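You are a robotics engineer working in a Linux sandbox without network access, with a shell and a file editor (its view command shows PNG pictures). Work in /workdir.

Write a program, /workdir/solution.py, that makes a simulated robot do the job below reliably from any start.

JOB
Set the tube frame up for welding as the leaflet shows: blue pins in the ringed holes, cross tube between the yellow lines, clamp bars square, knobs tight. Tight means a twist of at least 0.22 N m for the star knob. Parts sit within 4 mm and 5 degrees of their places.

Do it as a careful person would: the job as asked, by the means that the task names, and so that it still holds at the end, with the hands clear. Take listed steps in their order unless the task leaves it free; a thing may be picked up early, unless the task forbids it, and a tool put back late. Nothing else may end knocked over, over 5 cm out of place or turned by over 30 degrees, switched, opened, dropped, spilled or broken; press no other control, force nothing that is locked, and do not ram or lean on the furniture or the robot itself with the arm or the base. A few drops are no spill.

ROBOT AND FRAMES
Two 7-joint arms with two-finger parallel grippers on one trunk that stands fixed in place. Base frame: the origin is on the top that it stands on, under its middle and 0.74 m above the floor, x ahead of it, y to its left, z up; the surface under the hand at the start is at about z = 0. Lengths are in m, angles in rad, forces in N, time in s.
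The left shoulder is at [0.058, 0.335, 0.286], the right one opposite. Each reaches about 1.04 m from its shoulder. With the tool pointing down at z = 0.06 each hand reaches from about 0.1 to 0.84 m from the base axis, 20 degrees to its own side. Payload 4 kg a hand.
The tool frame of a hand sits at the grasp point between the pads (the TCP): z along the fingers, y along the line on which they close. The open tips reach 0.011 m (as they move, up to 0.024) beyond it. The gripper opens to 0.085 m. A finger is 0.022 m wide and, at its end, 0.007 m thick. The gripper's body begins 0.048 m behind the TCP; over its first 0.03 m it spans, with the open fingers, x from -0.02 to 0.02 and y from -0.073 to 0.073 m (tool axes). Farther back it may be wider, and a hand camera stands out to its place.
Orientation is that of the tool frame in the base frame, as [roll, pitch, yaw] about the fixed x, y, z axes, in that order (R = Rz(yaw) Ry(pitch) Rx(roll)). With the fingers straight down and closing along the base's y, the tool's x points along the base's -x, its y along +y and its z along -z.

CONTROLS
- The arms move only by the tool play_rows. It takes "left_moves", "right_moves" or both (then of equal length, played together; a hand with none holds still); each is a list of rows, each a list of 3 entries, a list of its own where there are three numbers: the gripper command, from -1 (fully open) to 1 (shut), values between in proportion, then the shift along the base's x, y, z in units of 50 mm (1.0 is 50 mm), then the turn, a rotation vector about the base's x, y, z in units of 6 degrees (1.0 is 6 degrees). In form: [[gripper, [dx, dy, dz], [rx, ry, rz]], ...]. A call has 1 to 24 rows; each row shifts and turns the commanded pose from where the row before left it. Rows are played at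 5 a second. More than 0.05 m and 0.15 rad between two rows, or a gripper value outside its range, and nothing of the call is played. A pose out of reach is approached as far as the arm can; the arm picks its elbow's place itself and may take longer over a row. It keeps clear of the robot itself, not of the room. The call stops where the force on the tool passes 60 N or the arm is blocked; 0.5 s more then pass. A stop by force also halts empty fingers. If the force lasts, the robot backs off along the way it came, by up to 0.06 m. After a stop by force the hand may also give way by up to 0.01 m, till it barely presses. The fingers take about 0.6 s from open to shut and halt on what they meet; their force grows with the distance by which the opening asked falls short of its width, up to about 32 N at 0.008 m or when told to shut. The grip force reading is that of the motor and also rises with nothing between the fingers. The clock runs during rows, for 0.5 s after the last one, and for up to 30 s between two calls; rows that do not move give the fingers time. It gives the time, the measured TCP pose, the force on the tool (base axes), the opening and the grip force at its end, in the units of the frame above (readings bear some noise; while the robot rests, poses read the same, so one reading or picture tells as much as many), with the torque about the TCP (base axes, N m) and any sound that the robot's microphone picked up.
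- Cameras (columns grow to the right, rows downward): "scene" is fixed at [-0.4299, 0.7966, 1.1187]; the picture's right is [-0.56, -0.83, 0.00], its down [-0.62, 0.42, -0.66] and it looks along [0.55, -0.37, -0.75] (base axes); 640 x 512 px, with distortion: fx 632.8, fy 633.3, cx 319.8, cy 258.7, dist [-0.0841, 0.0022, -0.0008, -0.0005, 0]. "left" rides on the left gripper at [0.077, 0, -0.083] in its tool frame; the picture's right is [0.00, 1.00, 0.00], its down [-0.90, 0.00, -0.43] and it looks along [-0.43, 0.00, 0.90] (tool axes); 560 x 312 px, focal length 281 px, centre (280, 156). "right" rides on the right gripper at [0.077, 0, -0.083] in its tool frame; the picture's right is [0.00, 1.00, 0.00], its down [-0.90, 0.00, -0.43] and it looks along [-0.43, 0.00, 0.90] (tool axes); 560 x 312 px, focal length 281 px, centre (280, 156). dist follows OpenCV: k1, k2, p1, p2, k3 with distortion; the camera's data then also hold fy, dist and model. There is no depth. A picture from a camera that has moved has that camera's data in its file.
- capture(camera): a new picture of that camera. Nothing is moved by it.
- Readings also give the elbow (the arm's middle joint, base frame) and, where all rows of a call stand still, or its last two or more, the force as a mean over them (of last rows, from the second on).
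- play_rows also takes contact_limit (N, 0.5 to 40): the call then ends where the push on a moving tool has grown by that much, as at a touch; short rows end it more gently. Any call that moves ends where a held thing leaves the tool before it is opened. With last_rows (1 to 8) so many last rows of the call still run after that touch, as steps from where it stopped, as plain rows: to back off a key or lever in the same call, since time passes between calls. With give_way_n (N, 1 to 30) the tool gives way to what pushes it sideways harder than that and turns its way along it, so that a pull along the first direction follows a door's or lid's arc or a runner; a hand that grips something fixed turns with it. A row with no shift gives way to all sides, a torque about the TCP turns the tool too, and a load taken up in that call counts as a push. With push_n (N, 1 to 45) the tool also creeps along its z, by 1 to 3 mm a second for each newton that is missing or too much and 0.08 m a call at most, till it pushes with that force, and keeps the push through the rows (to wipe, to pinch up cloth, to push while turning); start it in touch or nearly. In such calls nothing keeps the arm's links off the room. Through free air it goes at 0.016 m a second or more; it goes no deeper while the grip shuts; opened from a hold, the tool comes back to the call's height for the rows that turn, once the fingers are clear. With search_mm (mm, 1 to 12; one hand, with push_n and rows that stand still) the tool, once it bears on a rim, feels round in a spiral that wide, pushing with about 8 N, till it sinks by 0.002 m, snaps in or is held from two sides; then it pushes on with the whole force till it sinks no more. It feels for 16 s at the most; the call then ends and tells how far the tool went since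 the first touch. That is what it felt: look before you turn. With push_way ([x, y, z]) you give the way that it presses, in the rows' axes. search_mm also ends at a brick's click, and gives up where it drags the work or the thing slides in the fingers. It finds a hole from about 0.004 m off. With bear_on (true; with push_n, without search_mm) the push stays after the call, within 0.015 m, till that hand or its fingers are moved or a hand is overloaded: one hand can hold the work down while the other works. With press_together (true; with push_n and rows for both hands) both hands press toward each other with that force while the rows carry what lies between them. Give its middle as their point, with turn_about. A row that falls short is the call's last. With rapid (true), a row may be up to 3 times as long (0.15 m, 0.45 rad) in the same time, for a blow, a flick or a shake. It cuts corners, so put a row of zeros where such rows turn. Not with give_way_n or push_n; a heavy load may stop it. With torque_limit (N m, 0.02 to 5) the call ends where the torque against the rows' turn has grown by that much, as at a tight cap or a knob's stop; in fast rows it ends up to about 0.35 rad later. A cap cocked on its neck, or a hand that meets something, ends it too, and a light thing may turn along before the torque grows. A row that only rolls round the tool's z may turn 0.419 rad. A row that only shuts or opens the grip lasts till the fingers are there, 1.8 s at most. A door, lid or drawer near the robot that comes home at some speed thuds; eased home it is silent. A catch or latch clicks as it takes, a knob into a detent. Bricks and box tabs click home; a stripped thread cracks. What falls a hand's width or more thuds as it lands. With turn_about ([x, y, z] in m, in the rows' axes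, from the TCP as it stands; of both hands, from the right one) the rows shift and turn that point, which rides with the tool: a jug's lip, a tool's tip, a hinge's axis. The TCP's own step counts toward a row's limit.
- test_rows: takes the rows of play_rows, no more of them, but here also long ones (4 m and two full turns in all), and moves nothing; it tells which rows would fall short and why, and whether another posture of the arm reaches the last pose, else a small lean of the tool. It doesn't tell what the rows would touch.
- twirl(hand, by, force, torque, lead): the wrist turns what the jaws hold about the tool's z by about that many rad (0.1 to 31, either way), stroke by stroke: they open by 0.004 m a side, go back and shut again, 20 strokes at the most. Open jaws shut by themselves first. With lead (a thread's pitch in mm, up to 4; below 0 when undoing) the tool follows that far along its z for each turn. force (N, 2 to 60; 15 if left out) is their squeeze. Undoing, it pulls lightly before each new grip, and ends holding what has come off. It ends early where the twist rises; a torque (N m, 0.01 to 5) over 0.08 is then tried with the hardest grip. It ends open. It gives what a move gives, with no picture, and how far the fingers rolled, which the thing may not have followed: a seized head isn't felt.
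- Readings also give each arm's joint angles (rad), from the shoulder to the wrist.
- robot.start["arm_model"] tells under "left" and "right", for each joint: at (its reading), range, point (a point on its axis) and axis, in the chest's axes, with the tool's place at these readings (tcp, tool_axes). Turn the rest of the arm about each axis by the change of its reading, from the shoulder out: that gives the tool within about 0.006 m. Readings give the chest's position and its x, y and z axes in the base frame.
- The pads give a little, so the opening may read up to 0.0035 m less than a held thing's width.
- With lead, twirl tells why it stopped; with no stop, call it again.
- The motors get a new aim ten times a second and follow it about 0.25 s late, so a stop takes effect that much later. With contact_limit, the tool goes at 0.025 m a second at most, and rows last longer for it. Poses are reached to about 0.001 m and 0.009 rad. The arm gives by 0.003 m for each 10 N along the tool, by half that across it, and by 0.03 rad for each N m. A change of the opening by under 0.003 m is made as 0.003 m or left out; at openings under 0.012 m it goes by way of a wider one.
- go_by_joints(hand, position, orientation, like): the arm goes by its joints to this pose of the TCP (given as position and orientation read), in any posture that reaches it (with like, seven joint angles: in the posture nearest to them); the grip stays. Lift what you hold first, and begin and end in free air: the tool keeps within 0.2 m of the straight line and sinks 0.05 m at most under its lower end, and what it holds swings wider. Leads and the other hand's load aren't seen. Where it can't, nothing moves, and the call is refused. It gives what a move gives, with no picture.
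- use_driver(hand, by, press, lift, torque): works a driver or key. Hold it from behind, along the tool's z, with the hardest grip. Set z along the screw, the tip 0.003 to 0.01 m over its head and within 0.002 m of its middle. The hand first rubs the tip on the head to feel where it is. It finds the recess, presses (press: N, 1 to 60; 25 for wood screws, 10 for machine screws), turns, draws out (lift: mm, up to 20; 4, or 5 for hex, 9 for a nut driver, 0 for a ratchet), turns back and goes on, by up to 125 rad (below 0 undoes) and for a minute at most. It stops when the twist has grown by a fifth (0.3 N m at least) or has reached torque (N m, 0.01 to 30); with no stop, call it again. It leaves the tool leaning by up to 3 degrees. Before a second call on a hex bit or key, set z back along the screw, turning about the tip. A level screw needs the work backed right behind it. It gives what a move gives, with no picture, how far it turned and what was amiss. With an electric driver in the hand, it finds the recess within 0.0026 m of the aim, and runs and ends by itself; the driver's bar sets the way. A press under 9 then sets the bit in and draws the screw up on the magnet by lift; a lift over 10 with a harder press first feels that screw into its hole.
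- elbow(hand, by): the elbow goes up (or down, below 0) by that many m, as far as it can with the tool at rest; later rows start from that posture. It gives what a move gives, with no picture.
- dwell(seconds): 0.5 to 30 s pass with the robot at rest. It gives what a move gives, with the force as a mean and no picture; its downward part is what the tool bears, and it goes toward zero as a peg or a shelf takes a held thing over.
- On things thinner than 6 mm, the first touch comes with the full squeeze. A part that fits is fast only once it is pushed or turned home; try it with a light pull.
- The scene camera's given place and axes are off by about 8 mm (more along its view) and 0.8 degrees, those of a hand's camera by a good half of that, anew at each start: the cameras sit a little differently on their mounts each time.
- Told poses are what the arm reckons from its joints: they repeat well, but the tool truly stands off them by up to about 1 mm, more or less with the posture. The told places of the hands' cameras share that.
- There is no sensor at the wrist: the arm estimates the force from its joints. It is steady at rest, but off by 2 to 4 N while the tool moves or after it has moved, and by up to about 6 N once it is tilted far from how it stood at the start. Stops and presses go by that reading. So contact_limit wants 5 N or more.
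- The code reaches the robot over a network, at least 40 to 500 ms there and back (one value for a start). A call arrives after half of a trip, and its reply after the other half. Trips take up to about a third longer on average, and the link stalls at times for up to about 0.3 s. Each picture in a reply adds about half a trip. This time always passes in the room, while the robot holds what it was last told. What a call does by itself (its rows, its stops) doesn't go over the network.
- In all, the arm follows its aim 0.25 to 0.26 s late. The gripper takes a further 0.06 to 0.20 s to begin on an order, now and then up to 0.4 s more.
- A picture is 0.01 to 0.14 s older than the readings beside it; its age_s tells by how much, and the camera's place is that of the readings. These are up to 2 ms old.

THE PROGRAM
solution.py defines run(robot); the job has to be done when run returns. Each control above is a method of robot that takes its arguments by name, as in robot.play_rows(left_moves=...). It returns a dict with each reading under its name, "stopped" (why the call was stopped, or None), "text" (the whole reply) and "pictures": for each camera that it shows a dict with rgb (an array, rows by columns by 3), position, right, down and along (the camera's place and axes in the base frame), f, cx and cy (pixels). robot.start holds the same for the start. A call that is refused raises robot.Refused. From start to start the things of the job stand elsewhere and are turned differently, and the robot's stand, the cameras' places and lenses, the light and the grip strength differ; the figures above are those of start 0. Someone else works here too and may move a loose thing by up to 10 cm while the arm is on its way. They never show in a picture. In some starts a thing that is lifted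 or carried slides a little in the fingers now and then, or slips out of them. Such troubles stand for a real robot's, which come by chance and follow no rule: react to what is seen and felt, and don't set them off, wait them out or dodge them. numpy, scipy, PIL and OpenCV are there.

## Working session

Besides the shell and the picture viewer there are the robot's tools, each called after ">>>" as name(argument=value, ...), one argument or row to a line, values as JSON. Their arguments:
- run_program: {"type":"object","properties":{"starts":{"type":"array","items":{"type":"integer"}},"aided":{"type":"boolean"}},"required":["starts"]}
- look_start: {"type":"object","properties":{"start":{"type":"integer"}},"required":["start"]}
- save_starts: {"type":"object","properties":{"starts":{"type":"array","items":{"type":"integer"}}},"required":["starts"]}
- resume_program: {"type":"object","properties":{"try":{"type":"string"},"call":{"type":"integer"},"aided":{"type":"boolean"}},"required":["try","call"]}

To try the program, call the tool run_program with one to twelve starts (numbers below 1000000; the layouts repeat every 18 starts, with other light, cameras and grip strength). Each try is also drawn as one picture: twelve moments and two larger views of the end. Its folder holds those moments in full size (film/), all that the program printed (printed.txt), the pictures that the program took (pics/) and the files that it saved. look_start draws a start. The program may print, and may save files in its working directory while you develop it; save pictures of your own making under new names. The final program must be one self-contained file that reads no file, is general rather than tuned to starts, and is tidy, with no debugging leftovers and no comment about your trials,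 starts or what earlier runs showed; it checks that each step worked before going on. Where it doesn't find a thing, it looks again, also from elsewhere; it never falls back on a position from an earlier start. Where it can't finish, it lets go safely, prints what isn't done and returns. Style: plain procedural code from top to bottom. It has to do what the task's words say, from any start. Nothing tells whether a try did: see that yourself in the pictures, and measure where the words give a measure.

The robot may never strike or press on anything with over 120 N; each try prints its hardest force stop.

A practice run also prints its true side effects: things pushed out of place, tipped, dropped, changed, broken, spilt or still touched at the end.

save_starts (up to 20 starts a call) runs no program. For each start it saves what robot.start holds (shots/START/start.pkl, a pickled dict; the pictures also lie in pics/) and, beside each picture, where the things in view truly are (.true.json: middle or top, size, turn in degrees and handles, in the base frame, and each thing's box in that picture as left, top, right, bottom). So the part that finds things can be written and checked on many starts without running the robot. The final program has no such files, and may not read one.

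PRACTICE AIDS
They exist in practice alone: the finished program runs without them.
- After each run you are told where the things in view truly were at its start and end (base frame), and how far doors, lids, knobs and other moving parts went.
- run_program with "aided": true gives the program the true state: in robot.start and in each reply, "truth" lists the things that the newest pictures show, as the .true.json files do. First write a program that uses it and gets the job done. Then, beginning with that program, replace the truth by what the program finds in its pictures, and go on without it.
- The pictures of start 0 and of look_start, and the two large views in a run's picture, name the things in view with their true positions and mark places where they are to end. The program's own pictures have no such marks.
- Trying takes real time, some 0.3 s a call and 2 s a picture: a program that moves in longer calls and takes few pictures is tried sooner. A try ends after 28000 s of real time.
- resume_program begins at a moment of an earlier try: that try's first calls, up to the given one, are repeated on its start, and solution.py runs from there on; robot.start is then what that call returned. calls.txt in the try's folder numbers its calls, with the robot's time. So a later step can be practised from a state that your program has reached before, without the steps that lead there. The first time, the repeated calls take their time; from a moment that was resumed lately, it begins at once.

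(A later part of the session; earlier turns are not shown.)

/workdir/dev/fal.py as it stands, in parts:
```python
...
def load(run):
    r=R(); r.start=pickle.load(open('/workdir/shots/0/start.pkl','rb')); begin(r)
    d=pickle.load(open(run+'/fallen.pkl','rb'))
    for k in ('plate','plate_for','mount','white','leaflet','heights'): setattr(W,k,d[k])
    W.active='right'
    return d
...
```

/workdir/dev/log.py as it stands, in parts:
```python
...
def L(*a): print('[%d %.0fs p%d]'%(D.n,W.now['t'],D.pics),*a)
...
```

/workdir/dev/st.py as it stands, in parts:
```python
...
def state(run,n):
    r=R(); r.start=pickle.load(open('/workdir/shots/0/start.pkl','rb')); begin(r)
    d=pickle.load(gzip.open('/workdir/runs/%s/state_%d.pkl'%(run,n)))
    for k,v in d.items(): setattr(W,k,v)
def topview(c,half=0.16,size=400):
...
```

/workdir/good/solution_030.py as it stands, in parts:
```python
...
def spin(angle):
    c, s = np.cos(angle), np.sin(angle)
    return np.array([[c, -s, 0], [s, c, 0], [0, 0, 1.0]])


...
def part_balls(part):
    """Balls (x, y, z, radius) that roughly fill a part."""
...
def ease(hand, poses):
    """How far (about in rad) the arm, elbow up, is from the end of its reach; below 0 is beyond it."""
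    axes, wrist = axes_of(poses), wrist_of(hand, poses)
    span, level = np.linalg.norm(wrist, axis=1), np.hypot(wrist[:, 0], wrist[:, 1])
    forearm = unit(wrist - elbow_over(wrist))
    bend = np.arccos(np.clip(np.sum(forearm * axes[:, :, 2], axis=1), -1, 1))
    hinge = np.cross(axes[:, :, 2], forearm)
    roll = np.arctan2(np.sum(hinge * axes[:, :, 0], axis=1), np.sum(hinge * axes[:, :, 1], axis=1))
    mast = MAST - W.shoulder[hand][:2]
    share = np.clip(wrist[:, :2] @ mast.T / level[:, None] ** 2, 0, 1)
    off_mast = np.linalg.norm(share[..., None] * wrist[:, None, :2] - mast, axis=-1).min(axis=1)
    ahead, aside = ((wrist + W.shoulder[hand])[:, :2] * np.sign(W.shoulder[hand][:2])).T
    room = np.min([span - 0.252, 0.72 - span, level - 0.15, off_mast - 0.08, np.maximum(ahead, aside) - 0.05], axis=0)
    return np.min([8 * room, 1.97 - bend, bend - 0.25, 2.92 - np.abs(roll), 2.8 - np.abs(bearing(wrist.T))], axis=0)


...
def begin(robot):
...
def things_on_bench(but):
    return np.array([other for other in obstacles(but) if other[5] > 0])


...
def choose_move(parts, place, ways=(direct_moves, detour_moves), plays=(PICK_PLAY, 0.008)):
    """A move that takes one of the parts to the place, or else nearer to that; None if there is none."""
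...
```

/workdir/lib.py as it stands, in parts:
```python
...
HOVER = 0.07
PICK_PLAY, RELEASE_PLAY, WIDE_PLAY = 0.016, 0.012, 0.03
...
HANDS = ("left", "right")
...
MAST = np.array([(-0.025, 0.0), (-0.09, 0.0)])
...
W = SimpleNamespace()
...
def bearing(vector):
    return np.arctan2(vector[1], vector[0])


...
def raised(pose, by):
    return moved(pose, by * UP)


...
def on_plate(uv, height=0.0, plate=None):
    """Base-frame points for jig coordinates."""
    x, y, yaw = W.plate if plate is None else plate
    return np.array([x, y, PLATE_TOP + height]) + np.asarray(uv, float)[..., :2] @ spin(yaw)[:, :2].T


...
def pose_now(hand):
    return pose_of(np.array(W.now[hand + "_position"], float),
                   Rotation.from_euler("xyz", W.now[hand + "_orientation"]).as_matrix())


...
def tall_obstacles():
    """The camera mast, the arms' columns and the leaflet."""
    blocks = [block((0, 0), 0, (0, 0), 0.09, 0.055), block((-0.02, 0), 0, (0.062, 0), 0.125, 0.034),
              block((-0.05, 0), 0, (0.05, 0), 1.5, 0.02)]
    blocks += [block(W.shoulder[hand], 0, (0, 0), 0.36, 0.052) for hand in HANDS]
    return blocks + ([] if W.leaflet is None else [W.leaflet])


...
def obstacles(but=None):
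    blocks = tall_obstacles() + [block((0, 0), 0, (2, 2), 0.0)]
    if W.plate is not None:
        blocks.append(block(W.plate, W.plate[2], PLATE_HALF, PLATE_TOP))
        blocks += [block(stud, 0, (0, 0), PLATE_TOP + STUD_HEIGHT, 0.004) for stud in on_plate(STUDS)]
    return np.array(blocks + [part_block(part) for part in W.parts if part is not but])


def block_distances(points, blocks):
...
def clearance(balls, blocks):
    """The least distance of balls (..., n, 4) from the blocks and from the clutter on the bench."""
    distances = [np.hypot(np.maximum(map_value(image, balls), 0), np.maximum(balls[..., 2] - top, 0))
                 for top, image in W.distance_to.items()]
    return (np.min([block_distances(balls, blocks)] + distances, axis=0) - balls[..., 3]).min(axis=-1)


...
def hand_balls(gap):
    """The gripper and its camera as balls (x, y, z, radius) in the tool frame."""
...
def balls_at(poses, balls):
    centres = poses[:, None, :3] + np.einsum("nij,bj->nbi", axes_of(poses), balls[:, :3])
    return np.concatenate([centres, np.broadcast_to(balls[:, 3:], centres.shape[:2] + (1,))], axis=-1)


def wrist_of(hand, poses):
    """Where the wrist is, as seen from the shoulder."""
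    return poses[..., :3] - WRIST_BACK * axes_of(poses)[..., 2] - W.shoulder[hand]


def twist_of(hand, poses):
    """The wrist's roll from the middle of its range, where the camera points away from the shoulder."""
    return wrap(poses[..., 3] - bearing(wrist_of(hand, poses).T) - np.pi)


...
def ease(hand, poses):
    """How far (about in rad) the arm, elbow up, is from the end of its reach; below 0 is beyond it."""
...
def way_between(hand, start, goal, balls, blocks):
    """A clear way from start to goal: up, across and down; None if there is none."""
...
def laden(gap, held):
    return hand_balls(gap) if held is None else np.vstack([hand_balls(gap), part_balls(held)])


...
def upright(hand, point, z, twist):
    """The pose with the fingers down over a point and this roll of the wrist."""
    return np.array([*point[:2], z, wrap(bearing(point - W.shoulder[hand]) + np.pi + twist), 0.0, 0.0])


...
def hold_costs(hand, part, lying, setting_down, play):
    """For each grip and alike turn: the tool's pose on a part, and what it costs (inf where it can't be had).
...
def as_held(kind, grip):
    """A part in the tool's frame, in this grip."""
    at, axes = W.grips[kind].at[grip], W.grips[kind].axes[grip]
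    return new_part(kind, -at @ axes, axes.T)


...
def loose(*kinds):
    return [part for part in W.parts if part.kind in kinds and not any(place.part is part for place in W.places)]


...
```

```bash
cd /workdir && grep -v "^ *$" runs/035_start90/printed.txt | tail -42 | cut -c1-260; echo; grep -v "^ *$" runs/035_start112/printed.txt | tail -40 | cut -c1-260; cat dev/m3.py dev/st.py
```

```text
[502 718s p78] MOVE clamp bar [0.075 0.   ] right cost 0.23 pick [ 0.4582 -0.3201  0.0272 -2.7027  0.2     0.    ] put [ 0.3461  0.1069  0.0832 -2.9324  0.2     0.    ] play 0.016 direct cpu 0.1
[506 727s p78]   plainly left [-1.08, 0.305, 0.037, 1.353, -0.014, 1.485, -0.393]
[510 732s p79]   again clamp bar at [ 0.4541 -0.3211  0.005 ] yaw -154.3 up 1.000 q1.00 s1.00 sure | err [ 0.1 -0.1  0. ] mm tilt 0 yaw -65.0
[514 737s p79]   picked gap 0.0279 held [0.0002 0.     0.0225]
[518 743s p80]   in hand [-0.5  0.2 -0. ] turn [ 0.  -0.1  0.1]  clamp bar at [0.3403 0.1055 0.1305] yaw -168.1 up 1.000 q0.00 s0.00 | err [-0.7 -0.5 -0.5] mm tilt 0 yaw -78.0
[525 754s p80]   lowered [-0.1  0.2 -0.3  0.  -2.1 -1.7] [1.3, -3.3, 2.3]
[528 758s p81]   check OK [1.4 0.4 0.  9.9] clamp bar at [0.3433 0.1059 0.061 ] yaw 12.6 up 1.000 q0.89 s0.72 sure | err [ 1.3 -0.1  0. ] mm tilt 0 yaw -78.0
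[528 758s p81] examine knob at [0.6809 0.0523 0.0074] yaw -31.2 up 0.988 q0.86 s1.00 | err [ 2.9  1.3 -4.6] mm tilt 0 yaw -175.0
[535 766s p83]    -> knob at [ 0.552  -0.1122  0.012 ] yaw -32.1 up 1.000 q0.96 s1.00 sure | err [ 1.  -2.2  0. ] mm tilt 0 yaw 112.0
[535 766s p83]    -> knob at [0.6801 0.0512 0.012 ] yaw -31.2 up 1.000 q0.87 s1.00 sure | err [ 2.1  0.2 -0. ] mm tilt 0 yaw -175.0
[535 766s p83] review
[544 783s p85] MOVE knob [-0.075  0.   ] right cost 0.01 pick [ 0.5532 -0.1129  0.0289 -2.1318 -0.      0.    ] put [ 0.3121  0.253   0.0949 -1.3616 -0.      0.    ] play 0.016 direct cpu 0.4
[548 788s p86]   again knob at [ 0.5514 -0.1113  0.012 ] yaw -31.4 up 1.000 q0.96 s1.00 sure | err [ 0.4 -1.3 -0. ] mm tilt 0 yaw 112.0
[553 795s p86]   picked gap 0.042 held [ 0.0005 -0.0014  0.0165]
[557 802s p87]   in hand [-0.4 -0.1  0. ] turn [-0.  0.  0.]  knob at [0.3105 0.2523 0.1481] yaw 11.9 up 1.000 q0.00 s0.00 | err [ 0.5 -0.7  0.1] mm tilt 0 yaw 156.0
[560 806s p87]   lowered [ 0.1 -0.  -1.5  5.9 -2.1  0.7] [-2.2, -7.4, 0.4]
[561 806s p87]    text twirl fingers rolled: 14.992 strokes: 6
[562 870s p87]    text twirl fingers rolled: 13.788 strokes: 5
[563 932s p87]    stop twirl the twist at the wrist rose to the torque asked for
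[563 932s p87]    text twirl fingers rolled: 8.866 strokes: 5 stopped: the twist at the wrist rose to the torque asked for
[563 987s p87]   screwed [ 0.3117  0.2527  0.0995  2.4086  0.011  -0.0016]
[566 990s p88]   check OK [0.  0.3 0.  0. ] knob at [0.311  0.2528 0.078 ] yaw -85.6 up 1.000 q0.95 s0.66 sure | err [ 1.  -1.2 -0. ] mm tilt 0 yaw 130.0
[566 990s p88] MOVE knob [0.075 0.   ] right cost 0.81 pick [ 0.6731  0.0513  0.0315  2.9104 -0.4     0.    ] put [ 0.1374  0.1365  0.0315 -0.3927 -0.4    -0.    ] play 0.016 DETOUR cpu 8.1
[570 1004s p89]   again knob at [0.68  0.051 0.012] yaw -31.2 up 1.000 q0.87 s1.00 sure | err [ 2. -0. -0.] mm tilt 0 yaw -175.0
[578 1014s p89]   picked gap 0.042 held [-0.0022 -0.0014  0.021 ]
[586 1030s p90]   in hand [-0.5 -0.5  0.1] turn [-0. -0.  0.]  knob at [0.131  0.1372 0.0815] yaw 67.5 up 1.000 q0.00 s0.00 | err [-1.  -0.8 -0.5] mm tilt 1 yaw -4.0
[591 1037s p90]   lowered [-0.6 -0.1 -0.1  1.7 -6.9 -0.3] [-1.3, -1.6, 2.6]
[593 1040s p90] examine knob at [0.1299 0.1378 0.012 ] yaw 67.1 up 1.000 q0.00 s0.00 | err [-2.1 -0.2 -0. ] mm tilt 0 yaw -5.0
[602 1050s p92]    -> knob at [0.1299 0.1378 0.012 ] yaw 67.3 up 1.000 q1.00 s1.00 sure | err [-2.1 -0.2 -0. ] mm tilt 0 yaw -5.0
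[602 1050s p92] MOVE knob [0.075 0.   ] right cost 0.01 pick [ 0.1303  0.1364  0.0289  0.2319  0.     -0.    ] put [ 0.3416  0.1046  0.0949 -0.1835 -0.      0.    ] play 0.016 direct cpu 0.2
[608 1061s p93]   again knob at [0.1297 0.1376 0.012 ] yaw 67.0 up 1.000 q1.00 s1.00 sure | err [-2.3 -0.4 -0. ] mm tilt 0 yaw -5.0
[616 1071s p93]   picked gap 0.042 held [0.0006 0.0014 0.0175]
[620 1076s p94]   in hand [-0.1 -0.1  0. ] turn [0. 0. 0.]  knob at [0.3417 0.1059 0.1472] yaw -100.6 up 1.000 q0.00 s0.00 | err [-1.3  0.9  0.2] mm tilt 1 yaw -29.0
[623 1080s p94]   lowered [-0.5  0.4 -1.2 -0.4  1.6 -1.6] [-3.5, -0.6, 2.5]
[624 1080s p94]    text twirl fingers rolled: 14.992 strokes: 6
[625 1143s p94]    text twirl fingers rolled: 14.992 strokes: 6
[626 1208s p94]    stop twirl the twist at the wrist rose to the torque asked for
[626 1208s p94]    text twirl fingers rolled: 7.924 strokes: 5 stopped: the twist at the wrist rose to the torque asked for
[626 1262s p94]   screwed [ 0.3418  0.1063  0.0984 -2.5746 -0.001   0.0206]
[629 1264s p95]   check OK [0.  0.2 0.  0. ] knob at [0.3417 0.106  0.078 ] yaw -44.8 up 1.000 q0.98 s0.64 sure | err [-1.3  1.  -0. ] mm tilt 0 yaw -46.0
[629 1264s p95] review
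[641 1282s p97] END cpu 33

[420 615s p64]   check OK [0.5 0.  0.  4.2] clamp bar at [0.4227 0.1506 0.061 ] yaw -57.2 up 1.000 q1.00 s0.66 sure | err [-0.3 -0.4  0. ] mm tilt 0 yaw -147.0
[420 615s p64] NOWAY
Trouble: no way was found to move the clamp bar.
[420 615s p64] recover right [ 0.418   0.1592  0.1515 -0.9996  0.407   0.0006] 0.0397
[421 616s p64] NOWAY
Trouble: no way was found to move the clamp bar.
[421 616s p64] recover right [ 0.418   0.1592  0.1511 -0.9996  0.407   0.0006] 0.0397
[422 617s p64] NOWAY
Trouble: no way was found to move the clamp bar.
[422 617s p64] recover right [ 0.418   0.1592  0.1511 -0.9996  0.407   0.0006] 0.0397
[423 618s p64] NOWAY
Trouble: no way was found to move the clamp bar.
[423 618s p64] recover right [ 0.418   0.1592  0.1511 -0.9996  0.407   0.0006] 0.0397
[424 620s p64] NOWAY
Trouble: no way was found to move the clamp bar.
[424 620s p64] recover right [ 0.418   0.1592  0.1511 -0.9996  0.407   0.0006] 0.0397
[425 621s p64] NOWAY
Trouble: no way was found to move the clamp bar.
[425 621s p64] recover right [ 0.418   0.1592  0.1511 -0.9996  0.407   0.0006] 0.0397
[426 622s p64] NOWAY
Trouble: no way was found to move the clamp bar.
[426 622s p64] recover right [ 0.418   0.1592  0.1511 -0.9996  0.407   0.0006] 0.0397
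[427 623s p64] NOWAY
Trouble: no way was found to move the clamp bar.
[427 623s p64] recover right [ 0.418   0.1592  0.1511 -0.9996  0.407   0.0006] 0.0397
[428 624s p64] NOWAY
Trouble: no way was found to move the clamp bar.
[428 624s p64] recover right [ 0.418   0.1592  0.1511 -0.9996  0.407   0.0006] 0.0397
[429 626s p64] NOWAY
Trouble: no way was found to move the clamp bar.
[429 626s p64] recover right [ 0.418   0.1592  0.1511 -0.9996  0.407   0.0006] 0.0397
[430 627s p64] NOWAY
Trouble: no way was found to move the clamp bar.
[430 627s p64] recover right [ 0.418   0.1592  0.1511 -0.9996  0.407   0.0006] 0.0397
[431 628s p64] review
[437 634s p66]   check OK [0.  0.1 0.  8.9] cross tube at [0.3593 0.1107 0.046 ] yaw -56.9 up 1.000 q0.70 s0.70 sure | err [-0.7  0.7 -0. ] mm tilt 0 yaw -57.0
Not done: the clamp bar at (0.075, 0.000) on the jig.
Not done: the knob at (-0.075, 0.000) on the jig.
Not done: the knob at (0.075, 0.000) on the jig.
[442 644s p66] END cpu 19
from st import *
import sys
state('031_start110',int(sys.argv[1]))
rng=np.random.default_rng(0)
bars=loose('clamp bar'); print([b.at for b in bars])
pl=[p for p in W.places if p.kind=='clamp bar']
b=min(bars,key=lambda b:np.linalg.norm(b.at-[.082,-.159,0])); at0,ax0=b.at.copy(),b.axes.copy()
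for k in range(12):
    d=rng.normal(size=3)*[.008,.008,.12]*(k>0); b.at=at0+d*[1,1,0]; b.axes=spin(d[2])@ax0
    for p in pl:
        W.refused={h:[] for h in HANDS}
        m=choose_move([b],p)
        print(np.round(d,3),None if m is None else (m.hand,round(m.cost,2),m.pick,m.place is not None,round(np.linalg.norm(wrist_of(m.hand,m.pick)+W.shoulder[m.hand]-W.shoulder['right']),3)))
from fal import *
import gzip
def state(run,n):
    r=R(); r.start=pickle.load(open('/workdir/shots/0/start.pkl','rb')); begin(r)
    d=pickle.load(gzip.open('/workdir/runs/%s/state_%d.pkl'%(run,n)))
    for k,v in d.items(): setattr(W,k,v)
def topview(c,half=0.16,size=400):
    g=np.stack(np.meshgrid(c[0]+np.linspace(half,-half,size),c[1]+np.linspace(half,-half,size),[0.0],indexing='ij'),-1)[:,:,0]
    im=np.repeat((map_value(W.heights.astype(np.float32),g)*3000).astype(np.uint8)[...,None],3,2); im[over_plate(g),2]=110
    for z,col in ((0.005,90),(0.06,140),(0.15,220)): im[block_distances(g+z*UP,np.array(tall_obstacles()))<0,1]=col
    for p in W.parts:
        for piece in PIECES[p.kind]:
            q=corners_of(p,piece); px=((c[:2]-q[:,:2])/half/2*size+size/2)[:,::-1]
            cv2.polylines(im,[cv2.convexHull(px.astype(np.int32))],True,(255,200,0),1)
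    return im
```

View /workdir/runs/035_start90/film.png

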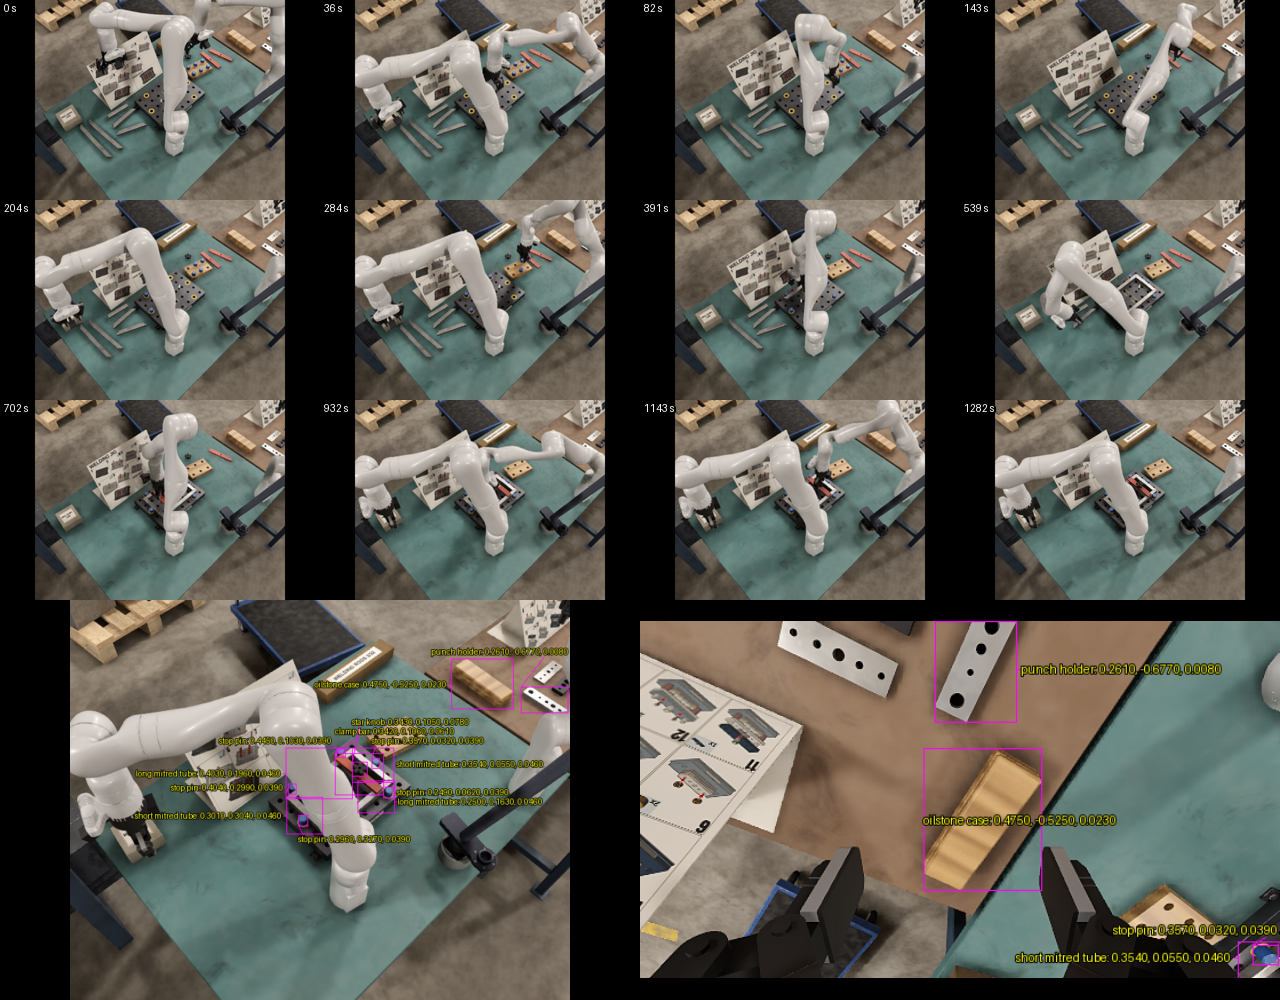

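```bash
cd /workdir/dev && cat > n1.py <<'E'
from st import *
import sys
state('035_start112',420)
b=loose('clamp bar')[0]; pl=[p for p in W.places if p.kind=='clamp bar' and p.part is None][0]
print(b.at,bearing(b.axes[:,0]),W.shoulder)
for h in HANDS:
  for play in (PICK_PLAY,.008):
    poses,c=hold_costs(h,b,b,False,play); ok=np.isfinite(c); print(h,play,ok.sum())
    g=W.grips['clamp bar']
    for i,j in sorted(zip(*np.nonzero(ok)),key=lambda ij:c[ij]+g.cost[ij[0]])[:8]:
        p=poses[i,j]; w=wrist_of(h,p)
        way=way_between(h,pose_now(h),raised(p,HOVER),hand_balls(.044),obstacles())
        print('  ',p,round(c[i,j],2),round(g.cost[i],2),'wrist',np.hypot(*w[:2]).round(3),bearing(w).round(2),twist_of(h,p).round(2),'way',way is not None)
print(len(W.refused['right']),len(W.refused['left']))
cv2.imwrite('/workdir/view/a.png',topview(np.array([0.05,-0.17,0]),0.3,600)[...,::-1])
E
python3 n1.py; grep MOVE ../runs/035_start112/printed.txt | tail -2; grep -h "MOVE clamp" ../runs/*_start{22,40,58,76}/printed.txt | cut -c1-220
```

```text
[ 0.001 -0.148  0.005] -1.1129053076015496 {'left': array([0.0601, 0.3302, 0.2858]), 'right': array([ 0.0601, -0.3298,  0.2858])}
left 0.016 0
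left 0.008 0
right 0.016 0
right 0.008 0
0 0
[352 510s p56] MOVE cross tube (0, 0) left cost 0.29 pick [ 0.7207  0.1564  0.0295  0.5918  0.2    -0.    ] put [0.3503 0.1239 0.0655 2.1401 0.2    0.    ] play 0.016 direct cpu 0.1
[383 549s p61] MOVE clamp bar [-0.075  0.   ] right cost 0.55 pick [-0.088  -0.1668  0.0279 -0.6727  0.4    -0.    ] put [ 0.4174  0.1588  0.0839 -1.0021  0.4     0.    ] play 0.016 direct cpu 0.2
[484 694s p73] MOVE clamp bar [-0.075  0.   ] right cost 0.50 pick [-0.0873 -0.1661  0.0279 -0.6774  0.4     0.    ] put [ 0.4172  0.1591  0.0839 -1.0005  0.4    -0.    ] play 0.016 direct cpu 0.2
[422 621s p68] MOVE clamp bar [-0.075  0.   ] right cost 0.58 pick [-0.0881 -0.166   0.0279 -0.6756  0.4    -0.    ] put [ 0.4176  0.1586  0.0839 -1.0028  0.4     0.    ] play 0.016 direct cpu 0.2
[460 691s p71] MOVE clamp bar [0.075 0.   ] right cost 1.68 pick [ 0.0191 -0.184   0.0279 -1.115   0.4     0.    ] put [ 0.318   0.0358  0.0839 -1.0028  0.4     0.    ] play 0.016 direct cpu 0.2
[150 223s p25] MOVE clamp bar [-0.075  0.   ] right cost 0.55 pick [-0.0866 -0.1667  0.0279 -0.6713  0.4    -0.    ] put [ 0.4175  0.1587  0.0839 -1.0014  0.4     0.    ] play 0.016 direct cpu 0.2
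[185 280s p26] MOVE clamp bar [0.075 0.   ] right cost 1.63 pick [ 0.0202 -0.1844  0.0279 -1.113   0.4    -0.    ] put [ 0.3181  0.0357  0.0839 -1.0014  0.4     0.    ] play 0.016 direct cpu 0.1
[459 806s p71] MOVE clamp bar [-0.075  0.   ] right cost 0.58 pick [-0.0863 -0.1665  0.0279 -0.6739  0.4     0.    ] put [ 0.4181  0.1593  0.0839 -1.0027  0.4     0.    ] play 0.016 direct cpu 0.2
[496 882s p74] MOVE clamp bar [0.075 0.   ] right cost 1.77 pick [ 0.0205 -0.1836  0.0279 -1.1156  0.4    -0.    ] put [ 0.3185  0.0365  0.0839 -1.0027  0.4     0.    ] play 0.016 direct cpu 0.1
[529 941s p77] MOVE clamp bar [0.075 0.   ] left cost 1.29 pick [ 0.0388 -0.1257  0.0277  2.9134  0.55   -0.    ] put [0.3312 0.0172 0.0837 2.1413 0.55   0.    ] play 0.016 direct cpu 0.1
[625 1105s p89] MOVE clamp bar [0.075 0.   ] right cost 1.61 pick [ 0.0271 -0.1231  0.0453 -0.2323  0.3388  0.0543] put [ 0.3212  0.0323  0.0832 -1.0027  0.2     0.    ] play 0.016 direct cpu 0.1
```

View /workdir/view/a.png

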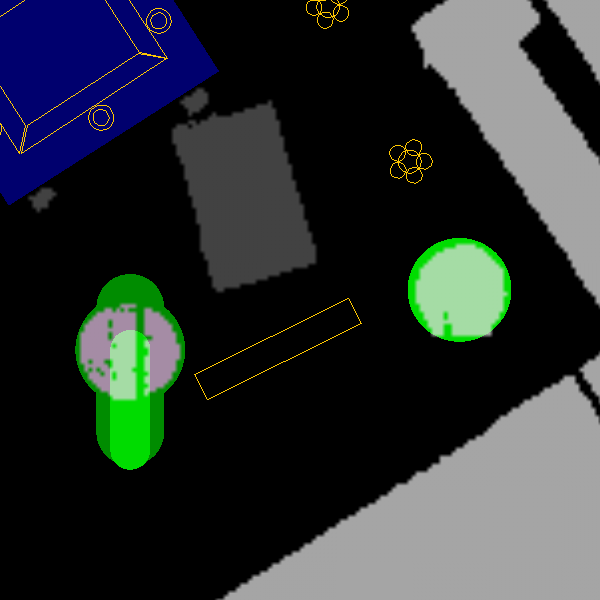

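```bash
cd /workdir/dev && cat > n2.py <<'E'
from st import *
state('035_start112',420)
b=loose('clamp bar')[0]
for h,p in (('right',[ 0.0191,-0.184,0.0279,-1.115,0.4,0]),('right',[0.0228,-0.1915,0.0279,-1.115,0.55,0])):
  p=np.array([p])
  for r in (0,.006,HOVER):
    q=raised(p,r); B=balls_at(q,hand_balls(.044)); w=wrist_of(h,q)[0]
    print(r,'ease',ease(h,q),'level',np.hypot(*w[:2]),'span',np.linalg.norm(w),'clear',clearance(B,obstacles(b)),[round(float((block_distances(B,k[None])-B[...,3]).min()),4) for k in obstacles(b)[:7]])
    mast=MAST-W.shoulder[h][:2]; sh=np.clip(w[:2]@mast.T/np.sum(w[:2]**2),0,1); print('  offmast',np.linalg.norm(sh[:,None]*w[:2]-mast,axis=1), w+W.shoulder[h])
E
python3 n2.py; cat m2.py
```

```text
0 ease [-0.0295] level 0.2708733185973713 span 0.2722323923998652 clear [0.0047] [0.0073, 0.0129, 0.0076, 0.3166, 0.0792, 0.3215, 0.0047]
  offmast [0.0763 0.0943] [-0.034  -0.0758  0.313 ]
0.006 ease [-0.0295] level 0.2708733185973713 span 0.2728964932048063 clear [0.0073] [0.0073, 0.0169, 0.0076, 0.3166, 0.0792, 0.3229, 0.0107]
  offmast [0.0763 0.0943] [-0.034  -0.0758  0.319 ]
0.07 ease [-0.0295] level 0.2708733185973713 span 0.28777430104493207 clear [0.0076] [0.0391, 0.0279, 0.0076, 0.3173, 0.0792, 0.337, 0.0747]
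  offmast [0.0763 0.0943] [-0.034  -0.0758  0.383 ]
0 ease [-0.2254] level 0.303608893980984 span 0.30366731547125364 clear [-0.022] [0.0089, -0.0033, -0.022, 0.2916, 0.069, 0.3183, 0.0049]
  offmast [0.0518 0.0622] [-0.0484 -0.0462  0.2918]
0.006 ease [-0.2254] level 0.303608893980984 span 0.3038442274594778 clear [-0.022] [0.0089, -0.001, -0.022, 0.2916, 0.069, 0.3194, 0.0109]
  offmast [0.0518 0.0622] [-0.0484 -0.0462  0.2978]
0.07 ease [-0.2254] level 0.303608893980984 span 0.31296601417143727 clear [-0.022] [0.0264, 0.0257, -0.022, 0.2916, 0.069, 0.3331, 0.0749]
  offmast [0.0518 0.0622] [-0.0484 -0.0462  0.3618]
import glob,re,pickle,numpy as np,ast
from scipy.spatial.transform import Rotation as R
M=pickle.load(open('/workdir/shots/0/start.pkl','rb'))['arm_model']
def fk(h,q):
    m=M[h]; P=np.array(m['point']+[m['tcp']]); A=np.array(m['axis'])
    for k in range(7):
        r=R.from_rotvec(A[k]*(q[k]-m['at'][k])).as_matrix(); P[k+1:]=P[k]+(P[k+1:]-P[k])@r.T; A[k+1:]=A[k+1:]@r.T
    return P+[0,0,.286],A
if __name__=='__main__':
  post=np.array([(-0.19*(z-.12),0,z) for z in np.arange(.12,1,.01)])
  for f in sorted(glob.glob('/workdir/runs/0[1-3]*/joints.txt')):
    if int(f.split('/')[-2][:3])<16: continue
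    best=(9,);bm=(9,);sw=(0,)
    for l in open(f):
        g=re.match(r'(\d+) \w+ \d+ L (\[.*?\]) (\[.*?\]) R (\[.*?\]) (\[.*?\])',l)
        for h,q,o in (('left',g[2],-.33),('right',g[4],.33)):
            q=ast.literal_eval(q); P,A=fk(h,q)
            best=min(best,(round(np.linalg.norm(P[5]-[.06,o,.286]),3),int(g[1]),h,q[2]))
            arm=np.vstack([np.linspace(P[a],P[b],15) for a,b in ((1,3),(3,5),(5,6))])
            bm=min(bm,(round(np.linalg.norm(arm[:,None]-post,axis=2).min(),3),int(g[1]),h,q[2]))
            if int(g[1])>10: sw=max(sw,(abs(q[2]),int(g[1]),h))
    print(f.split('/')[-2],int(f.split('/')[-2][9:])%18,'sh',*best,'| post',*bm,'| sw',*sw)
```

```bash
cd /workdir/dev && cat fal.py | head -30; nproc; cat > n3.py <<'E'
# coverage of bar picks: layouts' bars, jittered and moved by up to 10 cm
import sys,importlib.util,json,glob,pickle,gzip,numpy as np
from multiprocessing import Pool
spec=importlib.util.spec_from_file_location('L',sys.argv[1]); L=importlib.util.module_from_spec(spec); spec.loader.exec_module(L)
W=L.W
class R: pass
def state(run,n):
    r=R(); r.start=pickle.load(open('/workdir/shots/0/start.pkl','rb')); L.begin(r)
    for k,v in pickle.load(gzip.open('/workdir/runs/%s/state_%d.pkl'%(run,n))).items(): setattr(W,k,v)
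def first_bar_state(run):
    for n in sorted(int(f.split('_')[-1][:-4]) for f in glob.glob(f'/workdir/runs/{run}/state_*.pkl'))[::-1]:
        state(run,n)
        if all(p.part is None for p in W.places if p.kind=='clamp bar'): return n
def job(a):
    run,k=a; first_bar_state(run); rng=np.random.default_rng(k)
    b=L.loose('clamp bar')[k]; at0,ax0=b.at.copy(),b.axes.copy(); pl=[p for p in W.places if p.kind=='clamp bar']
    W.parts=[p for p in W.parts if p.kind!='clamp bar' or p is b]
    out=[]
    for i in range(36):
        for _ in range(200):
            if i<8: d=rng.normal(size=3)*[.002,.002,.02]
            else: a=rng.uniform(0,7); r=rng.uniform(.03,.1); d=np.array([r*np.cos(a),r*np.sin(a),rng.normal()*.15])
            b.at=at0+d*[1,1,0]; b.axes=L.spin(d[2])@ax0
            if i<8 or L.clearance(L.part_balls(b),L.things_on_bench(b))>0.008: break
        W.refused={h:[] for h in L.HANDS}
        m=L.choose_move([b],pl[i%2]); out.append((i<8,m is not None,*np.round(b.at[:2],3),round(L.bearing(b.axes[:,0]),2),m and m.hand[0]))
    return run,at0,out
if __name__=='__main__':
    res=Pool(8).map(job,[(f'035_start{s}',k) for s in (110,112,113,114,115,116) for k in (0,1)])
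    for run,at,o in res: print(run,at.round(3),'own',sum(x[1] for x in o if x[0]),'/8 moved',sum(x[1] for x in o if not x[0]),'/28',[tuple(map(float,x[2:5])) for x in o if not x[1]][:4])
E
cat ../src/*.py > /tmp/cur.py; sed 's/level\[:, None\] \*\* 2, 0, 1)/level[:, None] ** 2, 0, 0.9)/' /tmp/cur.py > /tmp/v1.py; export OMP_NUM_THREADS=1 OPENBLAS_NUM_THREADS=1; time python3 n3.py /tmp/v1.py; python3 n3.py ../good/solution_030.py
```

```text
import sys; sys.path.insert(0,'/workdir'); sys.path.insert(0,'/workdir/dev')
import pickle,glob,time
from lib import *
import lib
np.set_printoptions(precision=4,suppress=True,linewidth=170)
KIND={'stop pin':'pin','long mitred tube':'long tube','short mitred tube':'short tube','cross tube':'cross tube','clamp bar':'clamp bar','star knob':'knob'}
class R: pass
def load(run):
    r=R(); r.start=pickle.load(open('/workdir/shots/0/start.pkl','rb')); begin(r)
    d=pickle.load(open(run+'/fallen.pkl','rb'))
    for k in ('plate','plate_for','mount','white','leaflet','heights'): setattr(W,k,d[k])
    W.active='right'
    return d
def view(j):
    j=dict(j); j['rgb']=cv2.imdecode(j['png'],1); return make_view(j,j['hand'],j['gap'])
RUNS=sorted(f[:-11] for f in glob.glob('/workdir/runs/*/fallen.pkl'))
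def crop(v,at,parts=(),half=0.035,size=130):
    im=v.rgb[...,::-1].copy(); c=project(v,np.array(at)); h=half*v.f/np.linalg.norm(at-v.at); s=size/2/h
    M=np.array([[s,0,size/2-s*c[0]],[0,s,size/2-s*c[1]]]); im=cv2.warpAffine(im,M,(size,size),flags=cv2.INTER_CUBIC)
    for p in parts:
        _,px,_,_,sh=outline(p,v,[])
        for q,k in zip(px@M[:,:2].T+M[:,2],sh): cv2.circle(im,tuple(np.round(q).astype(int)),0,(0,255,255) if k else (255,0,255),-1)
    return im
def sheet(ims,cols,name='a'):
    while len(ims)%cols: ims.append(ims[0]*0)
    cv2.imwrite('/workdir/view/%s.png'%name,np.vstack([np.hstack(ims[k:k+cols]) for k in range(0,len(ims),cols)]))
def text(im,s): cv2.putText(im,s,(2,11),0,0.38,(255,255,255),1); return im
2
035_start110 [ 0.082 -0.16   0.005] own 8 /8 moved 27 /28 [(0.051, -0.2, 2.13)]
035_start110 [-0.06  -0.107  0.005] own 7 /8 moved 18 /28 [(-0.06, -0.105, -0.91), (-0.113, -0.14, -0.91), (-0.08, -0.195, -1.03), (-0.13, -0.094, -0.89)]
035_start112 [ 0.001 -0.148  0.005] own 8 /8 moved 24 /28 [(0.033, -0.14, -1.02), (0.028, -0.162, -1.23), (0.034, -0.156, -1.13), (0.035, -0.187, -1.15)]
035_start112 [-0.081 -0.173  0.005] own 8 /8 moved 26 /28 [(-0.101, -0.256, 2.22), (-0.081, -0.267, 2.25)]
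035_start113 [ 0.103 -0.164  0.005] own 8 /8 moved 28 /28 []
035_start113 [ 0.117 -0.251  0.005] own 8 /8 moved 28 /28 []
035_start114 [-0.025 -0.161  0.005] own 8 /8 moved 28 /28 []
035_start114 [-0.117 -0.189  0.005] own 8 /8 moved 27 /28 [(-0.142, -0.272, 2.3)]
035_start115 [ 0.02  -0.189  0.005] own 8 /8 moved 27 /28 [(0.058, -0.184, 2.32)]
035_start115 [-0.075 -0.229  0.005] own 8 /8 moved 26 /28 [(-0.002, -0.194, 1.76), (0.005, -0.192, 1.7)]
035_start116 [-0.052 -0.201  0.005] own 8 /8 moved 26 /28 [(-0.08, -0.247, -0.73), (-0.083, -0.242, -0.81)]
035_start116 [ 0.048 -0.173  0.005] own 8 /8 moved 28 /28 []
035_start110 [ 0.082 -0.16   0.005] own 8 /8 moved 22 /28 [(0.088, -0.216, 2.15), (0.051, -0.2, 2.13), (0.069, -0.189, 2.08), (0.102, -0.254, 2.17)]
035_start110 [-0.06  -0.107  0.005] own 7 /8 moved 18 /28 [(-0.06, -0.105, -0.91), (-0.113, -0.14, -0.91), (-0.08, -0.195, -1.03), (-0.13, -0.094, -0.89)]
035_start112 [ 0.001 -0.148  0.005] own 8 /8 moved 21 /28 [(0.033, -0.14, -1.02), (0.028, -0.162, -1.23), (0.034, -0.156, -1.13), (0.035, -0.187, -1.15)]
035_start112 [-0.081 -0.173  0.005] own 8 /8 moved 25 /28 [(-0.03, -0.119, 2.41), (-0.101, -0.256, 2.22), (-0.081, -0.267, 2.25)]
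035_start113 [ 0.103 -0.164  0.005] own 8 /8 moved 28 /28 []
035_start113 [ 0.117 -0.251  0.005] own 8 /8 moved 28 /28 []
035_start114 [-0.025 -0.161  0.005] own 8 /8 moved 28 /28 []
035_start114 [-0.117 -0.189  0.005] own 8 /8 moved 27 /28 [(-0.142, -0.272, 2.3)]
035_start115 [ 0.02  -0.189  0.005] own 8 /8 moved 26 /28 [(0.051, -0.174, 2.33), (0.058, -0.184, 2.32)]
035_start115 [-0.075 -0.229  0.005] own 8 /8 moved 26 /28 [(-0.002, -0.194, 1.76), (0.005, -0.192, 1.7)]
035_start116 [-0.052 -0.201  0.005] own 8 /8 moved 26 /28 [(-0.08, -0.247, -0.73), (-0.083, -0.242, -0.81)]
035_start116 [ 0.048 -0.173  0.005] own 8 /8 moved 28 /28 []
real	0m38.382s
user	1m4.892s
sys	0m5.028s
```

```bash
cd /workdir/dev && export OMP_NUM_THREADS=1 OPENBLAS_NUM_THREADS=1; cat > n4.py <<'E'
import sys; sys.argv=[0,sys.argv[1]]
from n3 import *
np.set_printoptions(precision=4,suppress=True,linewidth=170)
first_bar_state('035_start110'); b=L.loose('clamp bar')[1]; W.parts=[p for p in W.parts if p.kind!='clamp bar' or p is b]
print(b.at); at0=b.at.copy(); g=W.grips['clamp bar']
for dy in (0,.001,.002,.003,.005,.008):
  b.at=at0+[0,dy,0]
  for play in (L.PICK_PLAY,.008):
    h='right'; poses,c=L.hold_costs(h,b,b,False,play); ok=np.isfinite(c); print(dy,play,ok.sum())
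    for i,j in sorted(zip(*np.nonzero(ok)),key=lambda ij:c[ij]+g.cost[ij[0]])[:3]:
        p=poses[i,j]; w=L.wrist_of(h,p); B=L.balls_at(p[None],L.hand_balls(.028+play))
        way=L.way_between(h,L.pose_now(h),L.raised(p,L.HOVER),L.hand_balls(.028+play),L.obstacles())
        back=L.way_between(h,L.raised(p,L.HOVER),L.upright(h,L.on_plate((0,0)),.16,L.twist_of(h,p)),L.laden(.028,L.as_held('clamp bar',i)),L.obstacles(b))
        print('  ',p,round(c[i,j],2),round(g.cost[i],2),'ease',L.ease(h,p[None]),'tall',(L.block_distances(B,np.array(L.tall_obstacles()))-B[...,3]).min().round(4),'way',way is not None,back is not None, 'bar room',(L.block_distances(L.part_balls(b),np.array(L.tall_obstacles()))-.012).min().round(4))
E
python3 n4.py /tmp/v1.py; grep -h "clamp bar at \[-0.0[56]" ../runs/*_start{20,38,56,74,110}/printed.txt | cut -c1-150
```

```text
[-0.0598 -0.1073  0.005 ]
0 0.016 2
   [-0.0326 -0.144   0.0272 -0.9322  0.2    -0.    ] 1.51 0.33 ease [0.0898] tall 0.004 way True True bar room 0.0057
   [-0.0326 -0.144   0.0272 -0.9322  0.2    -0.    ] 1.51 0.33 ease [0.0898] tall 0.004 way True True bar room 0.0057
0 0.008 2
   [-0.0326 -0.144   0.0272 -0.9322  0.2    -0.    ] 1.51 0.33 ease [0.0898] tall 0.004 way True True bar room 0.0057
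   [-0.0326 -0.144   0.0272 -0.9322  0.2    -0.    ] 1.51 0.33 ease [0.0898] tall 0.004 way True True bar room 0.0057
0.001 0.016 2
   [-0.0326 -0.143   0.0272 -0.9322  0.2    -0.    ] 1.64 0.33 ease [0.0921] tall 0.003 way True True bar room 0.0048
   [-0.0326 -0.143   0.0272 -0.9322  0.2    -0.    ] 1.64 0.33 ease [0.0921] tall 0.003 way True True bar room 0.0048
0.001 0.008 2
   [-0.0326 -0.143   0.0272 -0.9322  0.2    -0.    ] 1.64 0.33 ease [0.0921] tall 0.003 way True True bar room 0.0048
   [-0.0326 -0.143   0.0272 -0.9322  0.2    -0.    ] 1.64 0.33 ease [0.0921] tall 0.003 way True True bar room 0.0048
0.002 0.016 2
   [-0.0326 -0.142   0.0272 -0.9322  0.2    -0.    ] 1.77 0.33 ease [0.0944] tall 0.002 way True True bar room 0.0039
   [-0.0326 -0.142   0.0272 -0.9322  0.2    -0.    ] 1.77 0.33 ease [0.0944] tall 0.002 way True True bar room 0.0039
0.002 0.008 2
   [-0.0326 -0.142   0.0272 -0.9322  0.2    -0.    ] 1.77 0.33 ease [0.0944] tall 0.002 way True True bar room 0.0039
   [-0.0326 -0.142   0.0272 -0.9322  0.2    -0.    ] 1.77 0.33 ease [0.0944] tall 0.002 way True True bar room 0.0039
0.003 0.016 0
0.003 0.008 0
0.005 0.016 0
0.005 0.008 0
0.008 0.016 2
   [-0.0195 -0.1536  0.0272 -0.9322  0.2    -0.    ] 1.02 2.46 ease [0.0464] tall 0.0131 way True True bar room -0.0013
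   [-0.0195 -0.1536  0.0272 -0.9322  0.2    -0.    ] 1.02 2.46 ease [0.0464] tall 0.0131 way True True bar room -0.0013
0.008 0.008 2
   [-0.0195 -0.1536  0.0272 -0.9322  0.2    -0.    ] 1.02 2.46 ease [0.0464] tall 0.0131 way True True bar room -0.0013
   [-0.0195 -0.1536  0.0272 -0.9322  0.2    -0.    ] 1.02 2.46 ease [0.0464] tall 0.0131 way True True bar room -0.0013
[95 160s p22]    clamp bar at [-0.061  -0.1075  0.005 ] yaw 126.6 up 1.000 q0.89 s0.98 sure | err [-1.  -0.5  0. ] mm tilt 0 yaw -143.0
[506 818s p76]   again clamp bar at [-0.0602 -0.1069  0.005 ] yaw 126.8 up 1.000 q0.89 s0.98 sure | err [-0.2  0.1  0. ] mm tilt 0 yaw -143.0
[92 127s p22]    clamp bar at [-0.06   -0.1068  0.0077] yaw 127.2 up 0.999 q0.97 s0.98 | err [0.  0.2 2.7] mm tilt 0 yaw -143.0
[93 153s p22]    clamp bar at [-0.0603 -0.1076  0.005 ] yaw -53.4 up 1.000 q0.81 s0.98 | err [-0.3 -0.6  0. ] mm tilt 0 yaw -143.0
[514 808s p81] examine clamp bar at [-0.0603 -0.1076  0.005 ] yaw -53.4 up 1.000 q0.81 s0.98 | err [-0.3 -0.6  0. ] mm tilt 0 yaw -143.0
[524 823s p83]    -> clamp bar at [-0.0602 -0.1081  0.005 ] yaw -53.3 up 1.000 q0.99 s0.96 sure | err [-0.2 -1.1  0. ] mm tilt 0 yaw -143.0
[569 905s p90]   again clamp bar at [-0.0596 -0.1069  0.005 ] yaw -53.1 up 1.000 q0.99 s0.96 sure | err [0.4 0.1 0. ] mm tilt 0 yaw -143.0
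[586 927s p92] examine clamp bar at [-0.0579 -0.1076  0.005 ] yaw 128.8 up 1.000 q0.87 s0.99 | err [ 0.1 -0.6  0. ] mm tilt 0 yaw -141.0
[597 946s p94]    -> clamp bar at [-0.0575 -0.1074  0.005 ] yaw 129.3 up 1.000 q1.00 s1.00 sure | err [ 0.5 -0.4  0. ] mm tilt 0 yaw -141.0
[601 952s p95]   again clamp bar at [-0.0579 -0.1076  0.005 ] yaw 129.2 up 1.000 q1.00 s1.00 sure | err [ 0.1 -0.6  0. ] mm tilt 0 yaw -141.0
[89 142s p22]    clamp bar at [-0.0602 -0.1078  0.005 ] yaw -53.4 up 1.000 q0.78 s0.98 | err [-0.2 -0.8  0. ] mm tilt 0 yaw -143.0
[479 738s p74] examine clamp bar at [-0.0602 -0.1078  0.005 ] yaw -53.4 up 1.000 q0.78 s0.98 | err [-0.2 -0.8  0. ] mm tilt 0 yaw -143.0
[497 775s p76]    -> clamp bar at [-0.0604 -0.108   0.005 ] yaw -53.2 up 1.000 q0.99 s1.00 sure | err [-0.4 -1.   0. ] mm tilt 0 yaw -143.0
[537 839s p83]    -> clamp bar at [-0.0604 -0.108   0.005 ] yaw -53.2 up 1.000 q0.99 s1.00 sure | err [-0.4 -1.   0. ] mm tilt 0 yaw -143.0
[583 914s p89]   again clamp bar at [-0.0597 -0.107   0.005 ] yaw -53.2 up 1.000 q0.99 s1.00 sure | err [ 0.3 -0.   0. ] mm tilt 0 yaw -143.0
[90 131s p22]    clamp bar at [-0.0599 -0.1073  0.005 ] yaw 126.6 up 1.000 q0.89 s0.98 sure | err [ 0.1 -0.3  0. ] mm tilt 0 yaw -143.0
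[450 611s p69]   again clamp bar at [-0.06   -0.1065  0.005 ] yaw 126.9 up 1.000 q0.89 s0.98 sure | err [0.  0.5 0. ] mm tilt 0 yaw -143.0
[89 125s p22]    clamp bar at [-0.0598 -0.1073  0.005 ] yaw -53.4 up 1.000 q0.92 s0.98 sure | err [ 0.2 -0.3  0. ] mm tilt 0 yaw -143.0
[462 642s p67]   again clamp bar at [-0.0602 -0.1068  0.005 ] yaw -53.1 up 1.000 q0.92 s0.98 sure | err [-0.2  0.2  0. ] mm tilt 0 yaw -143.0
```

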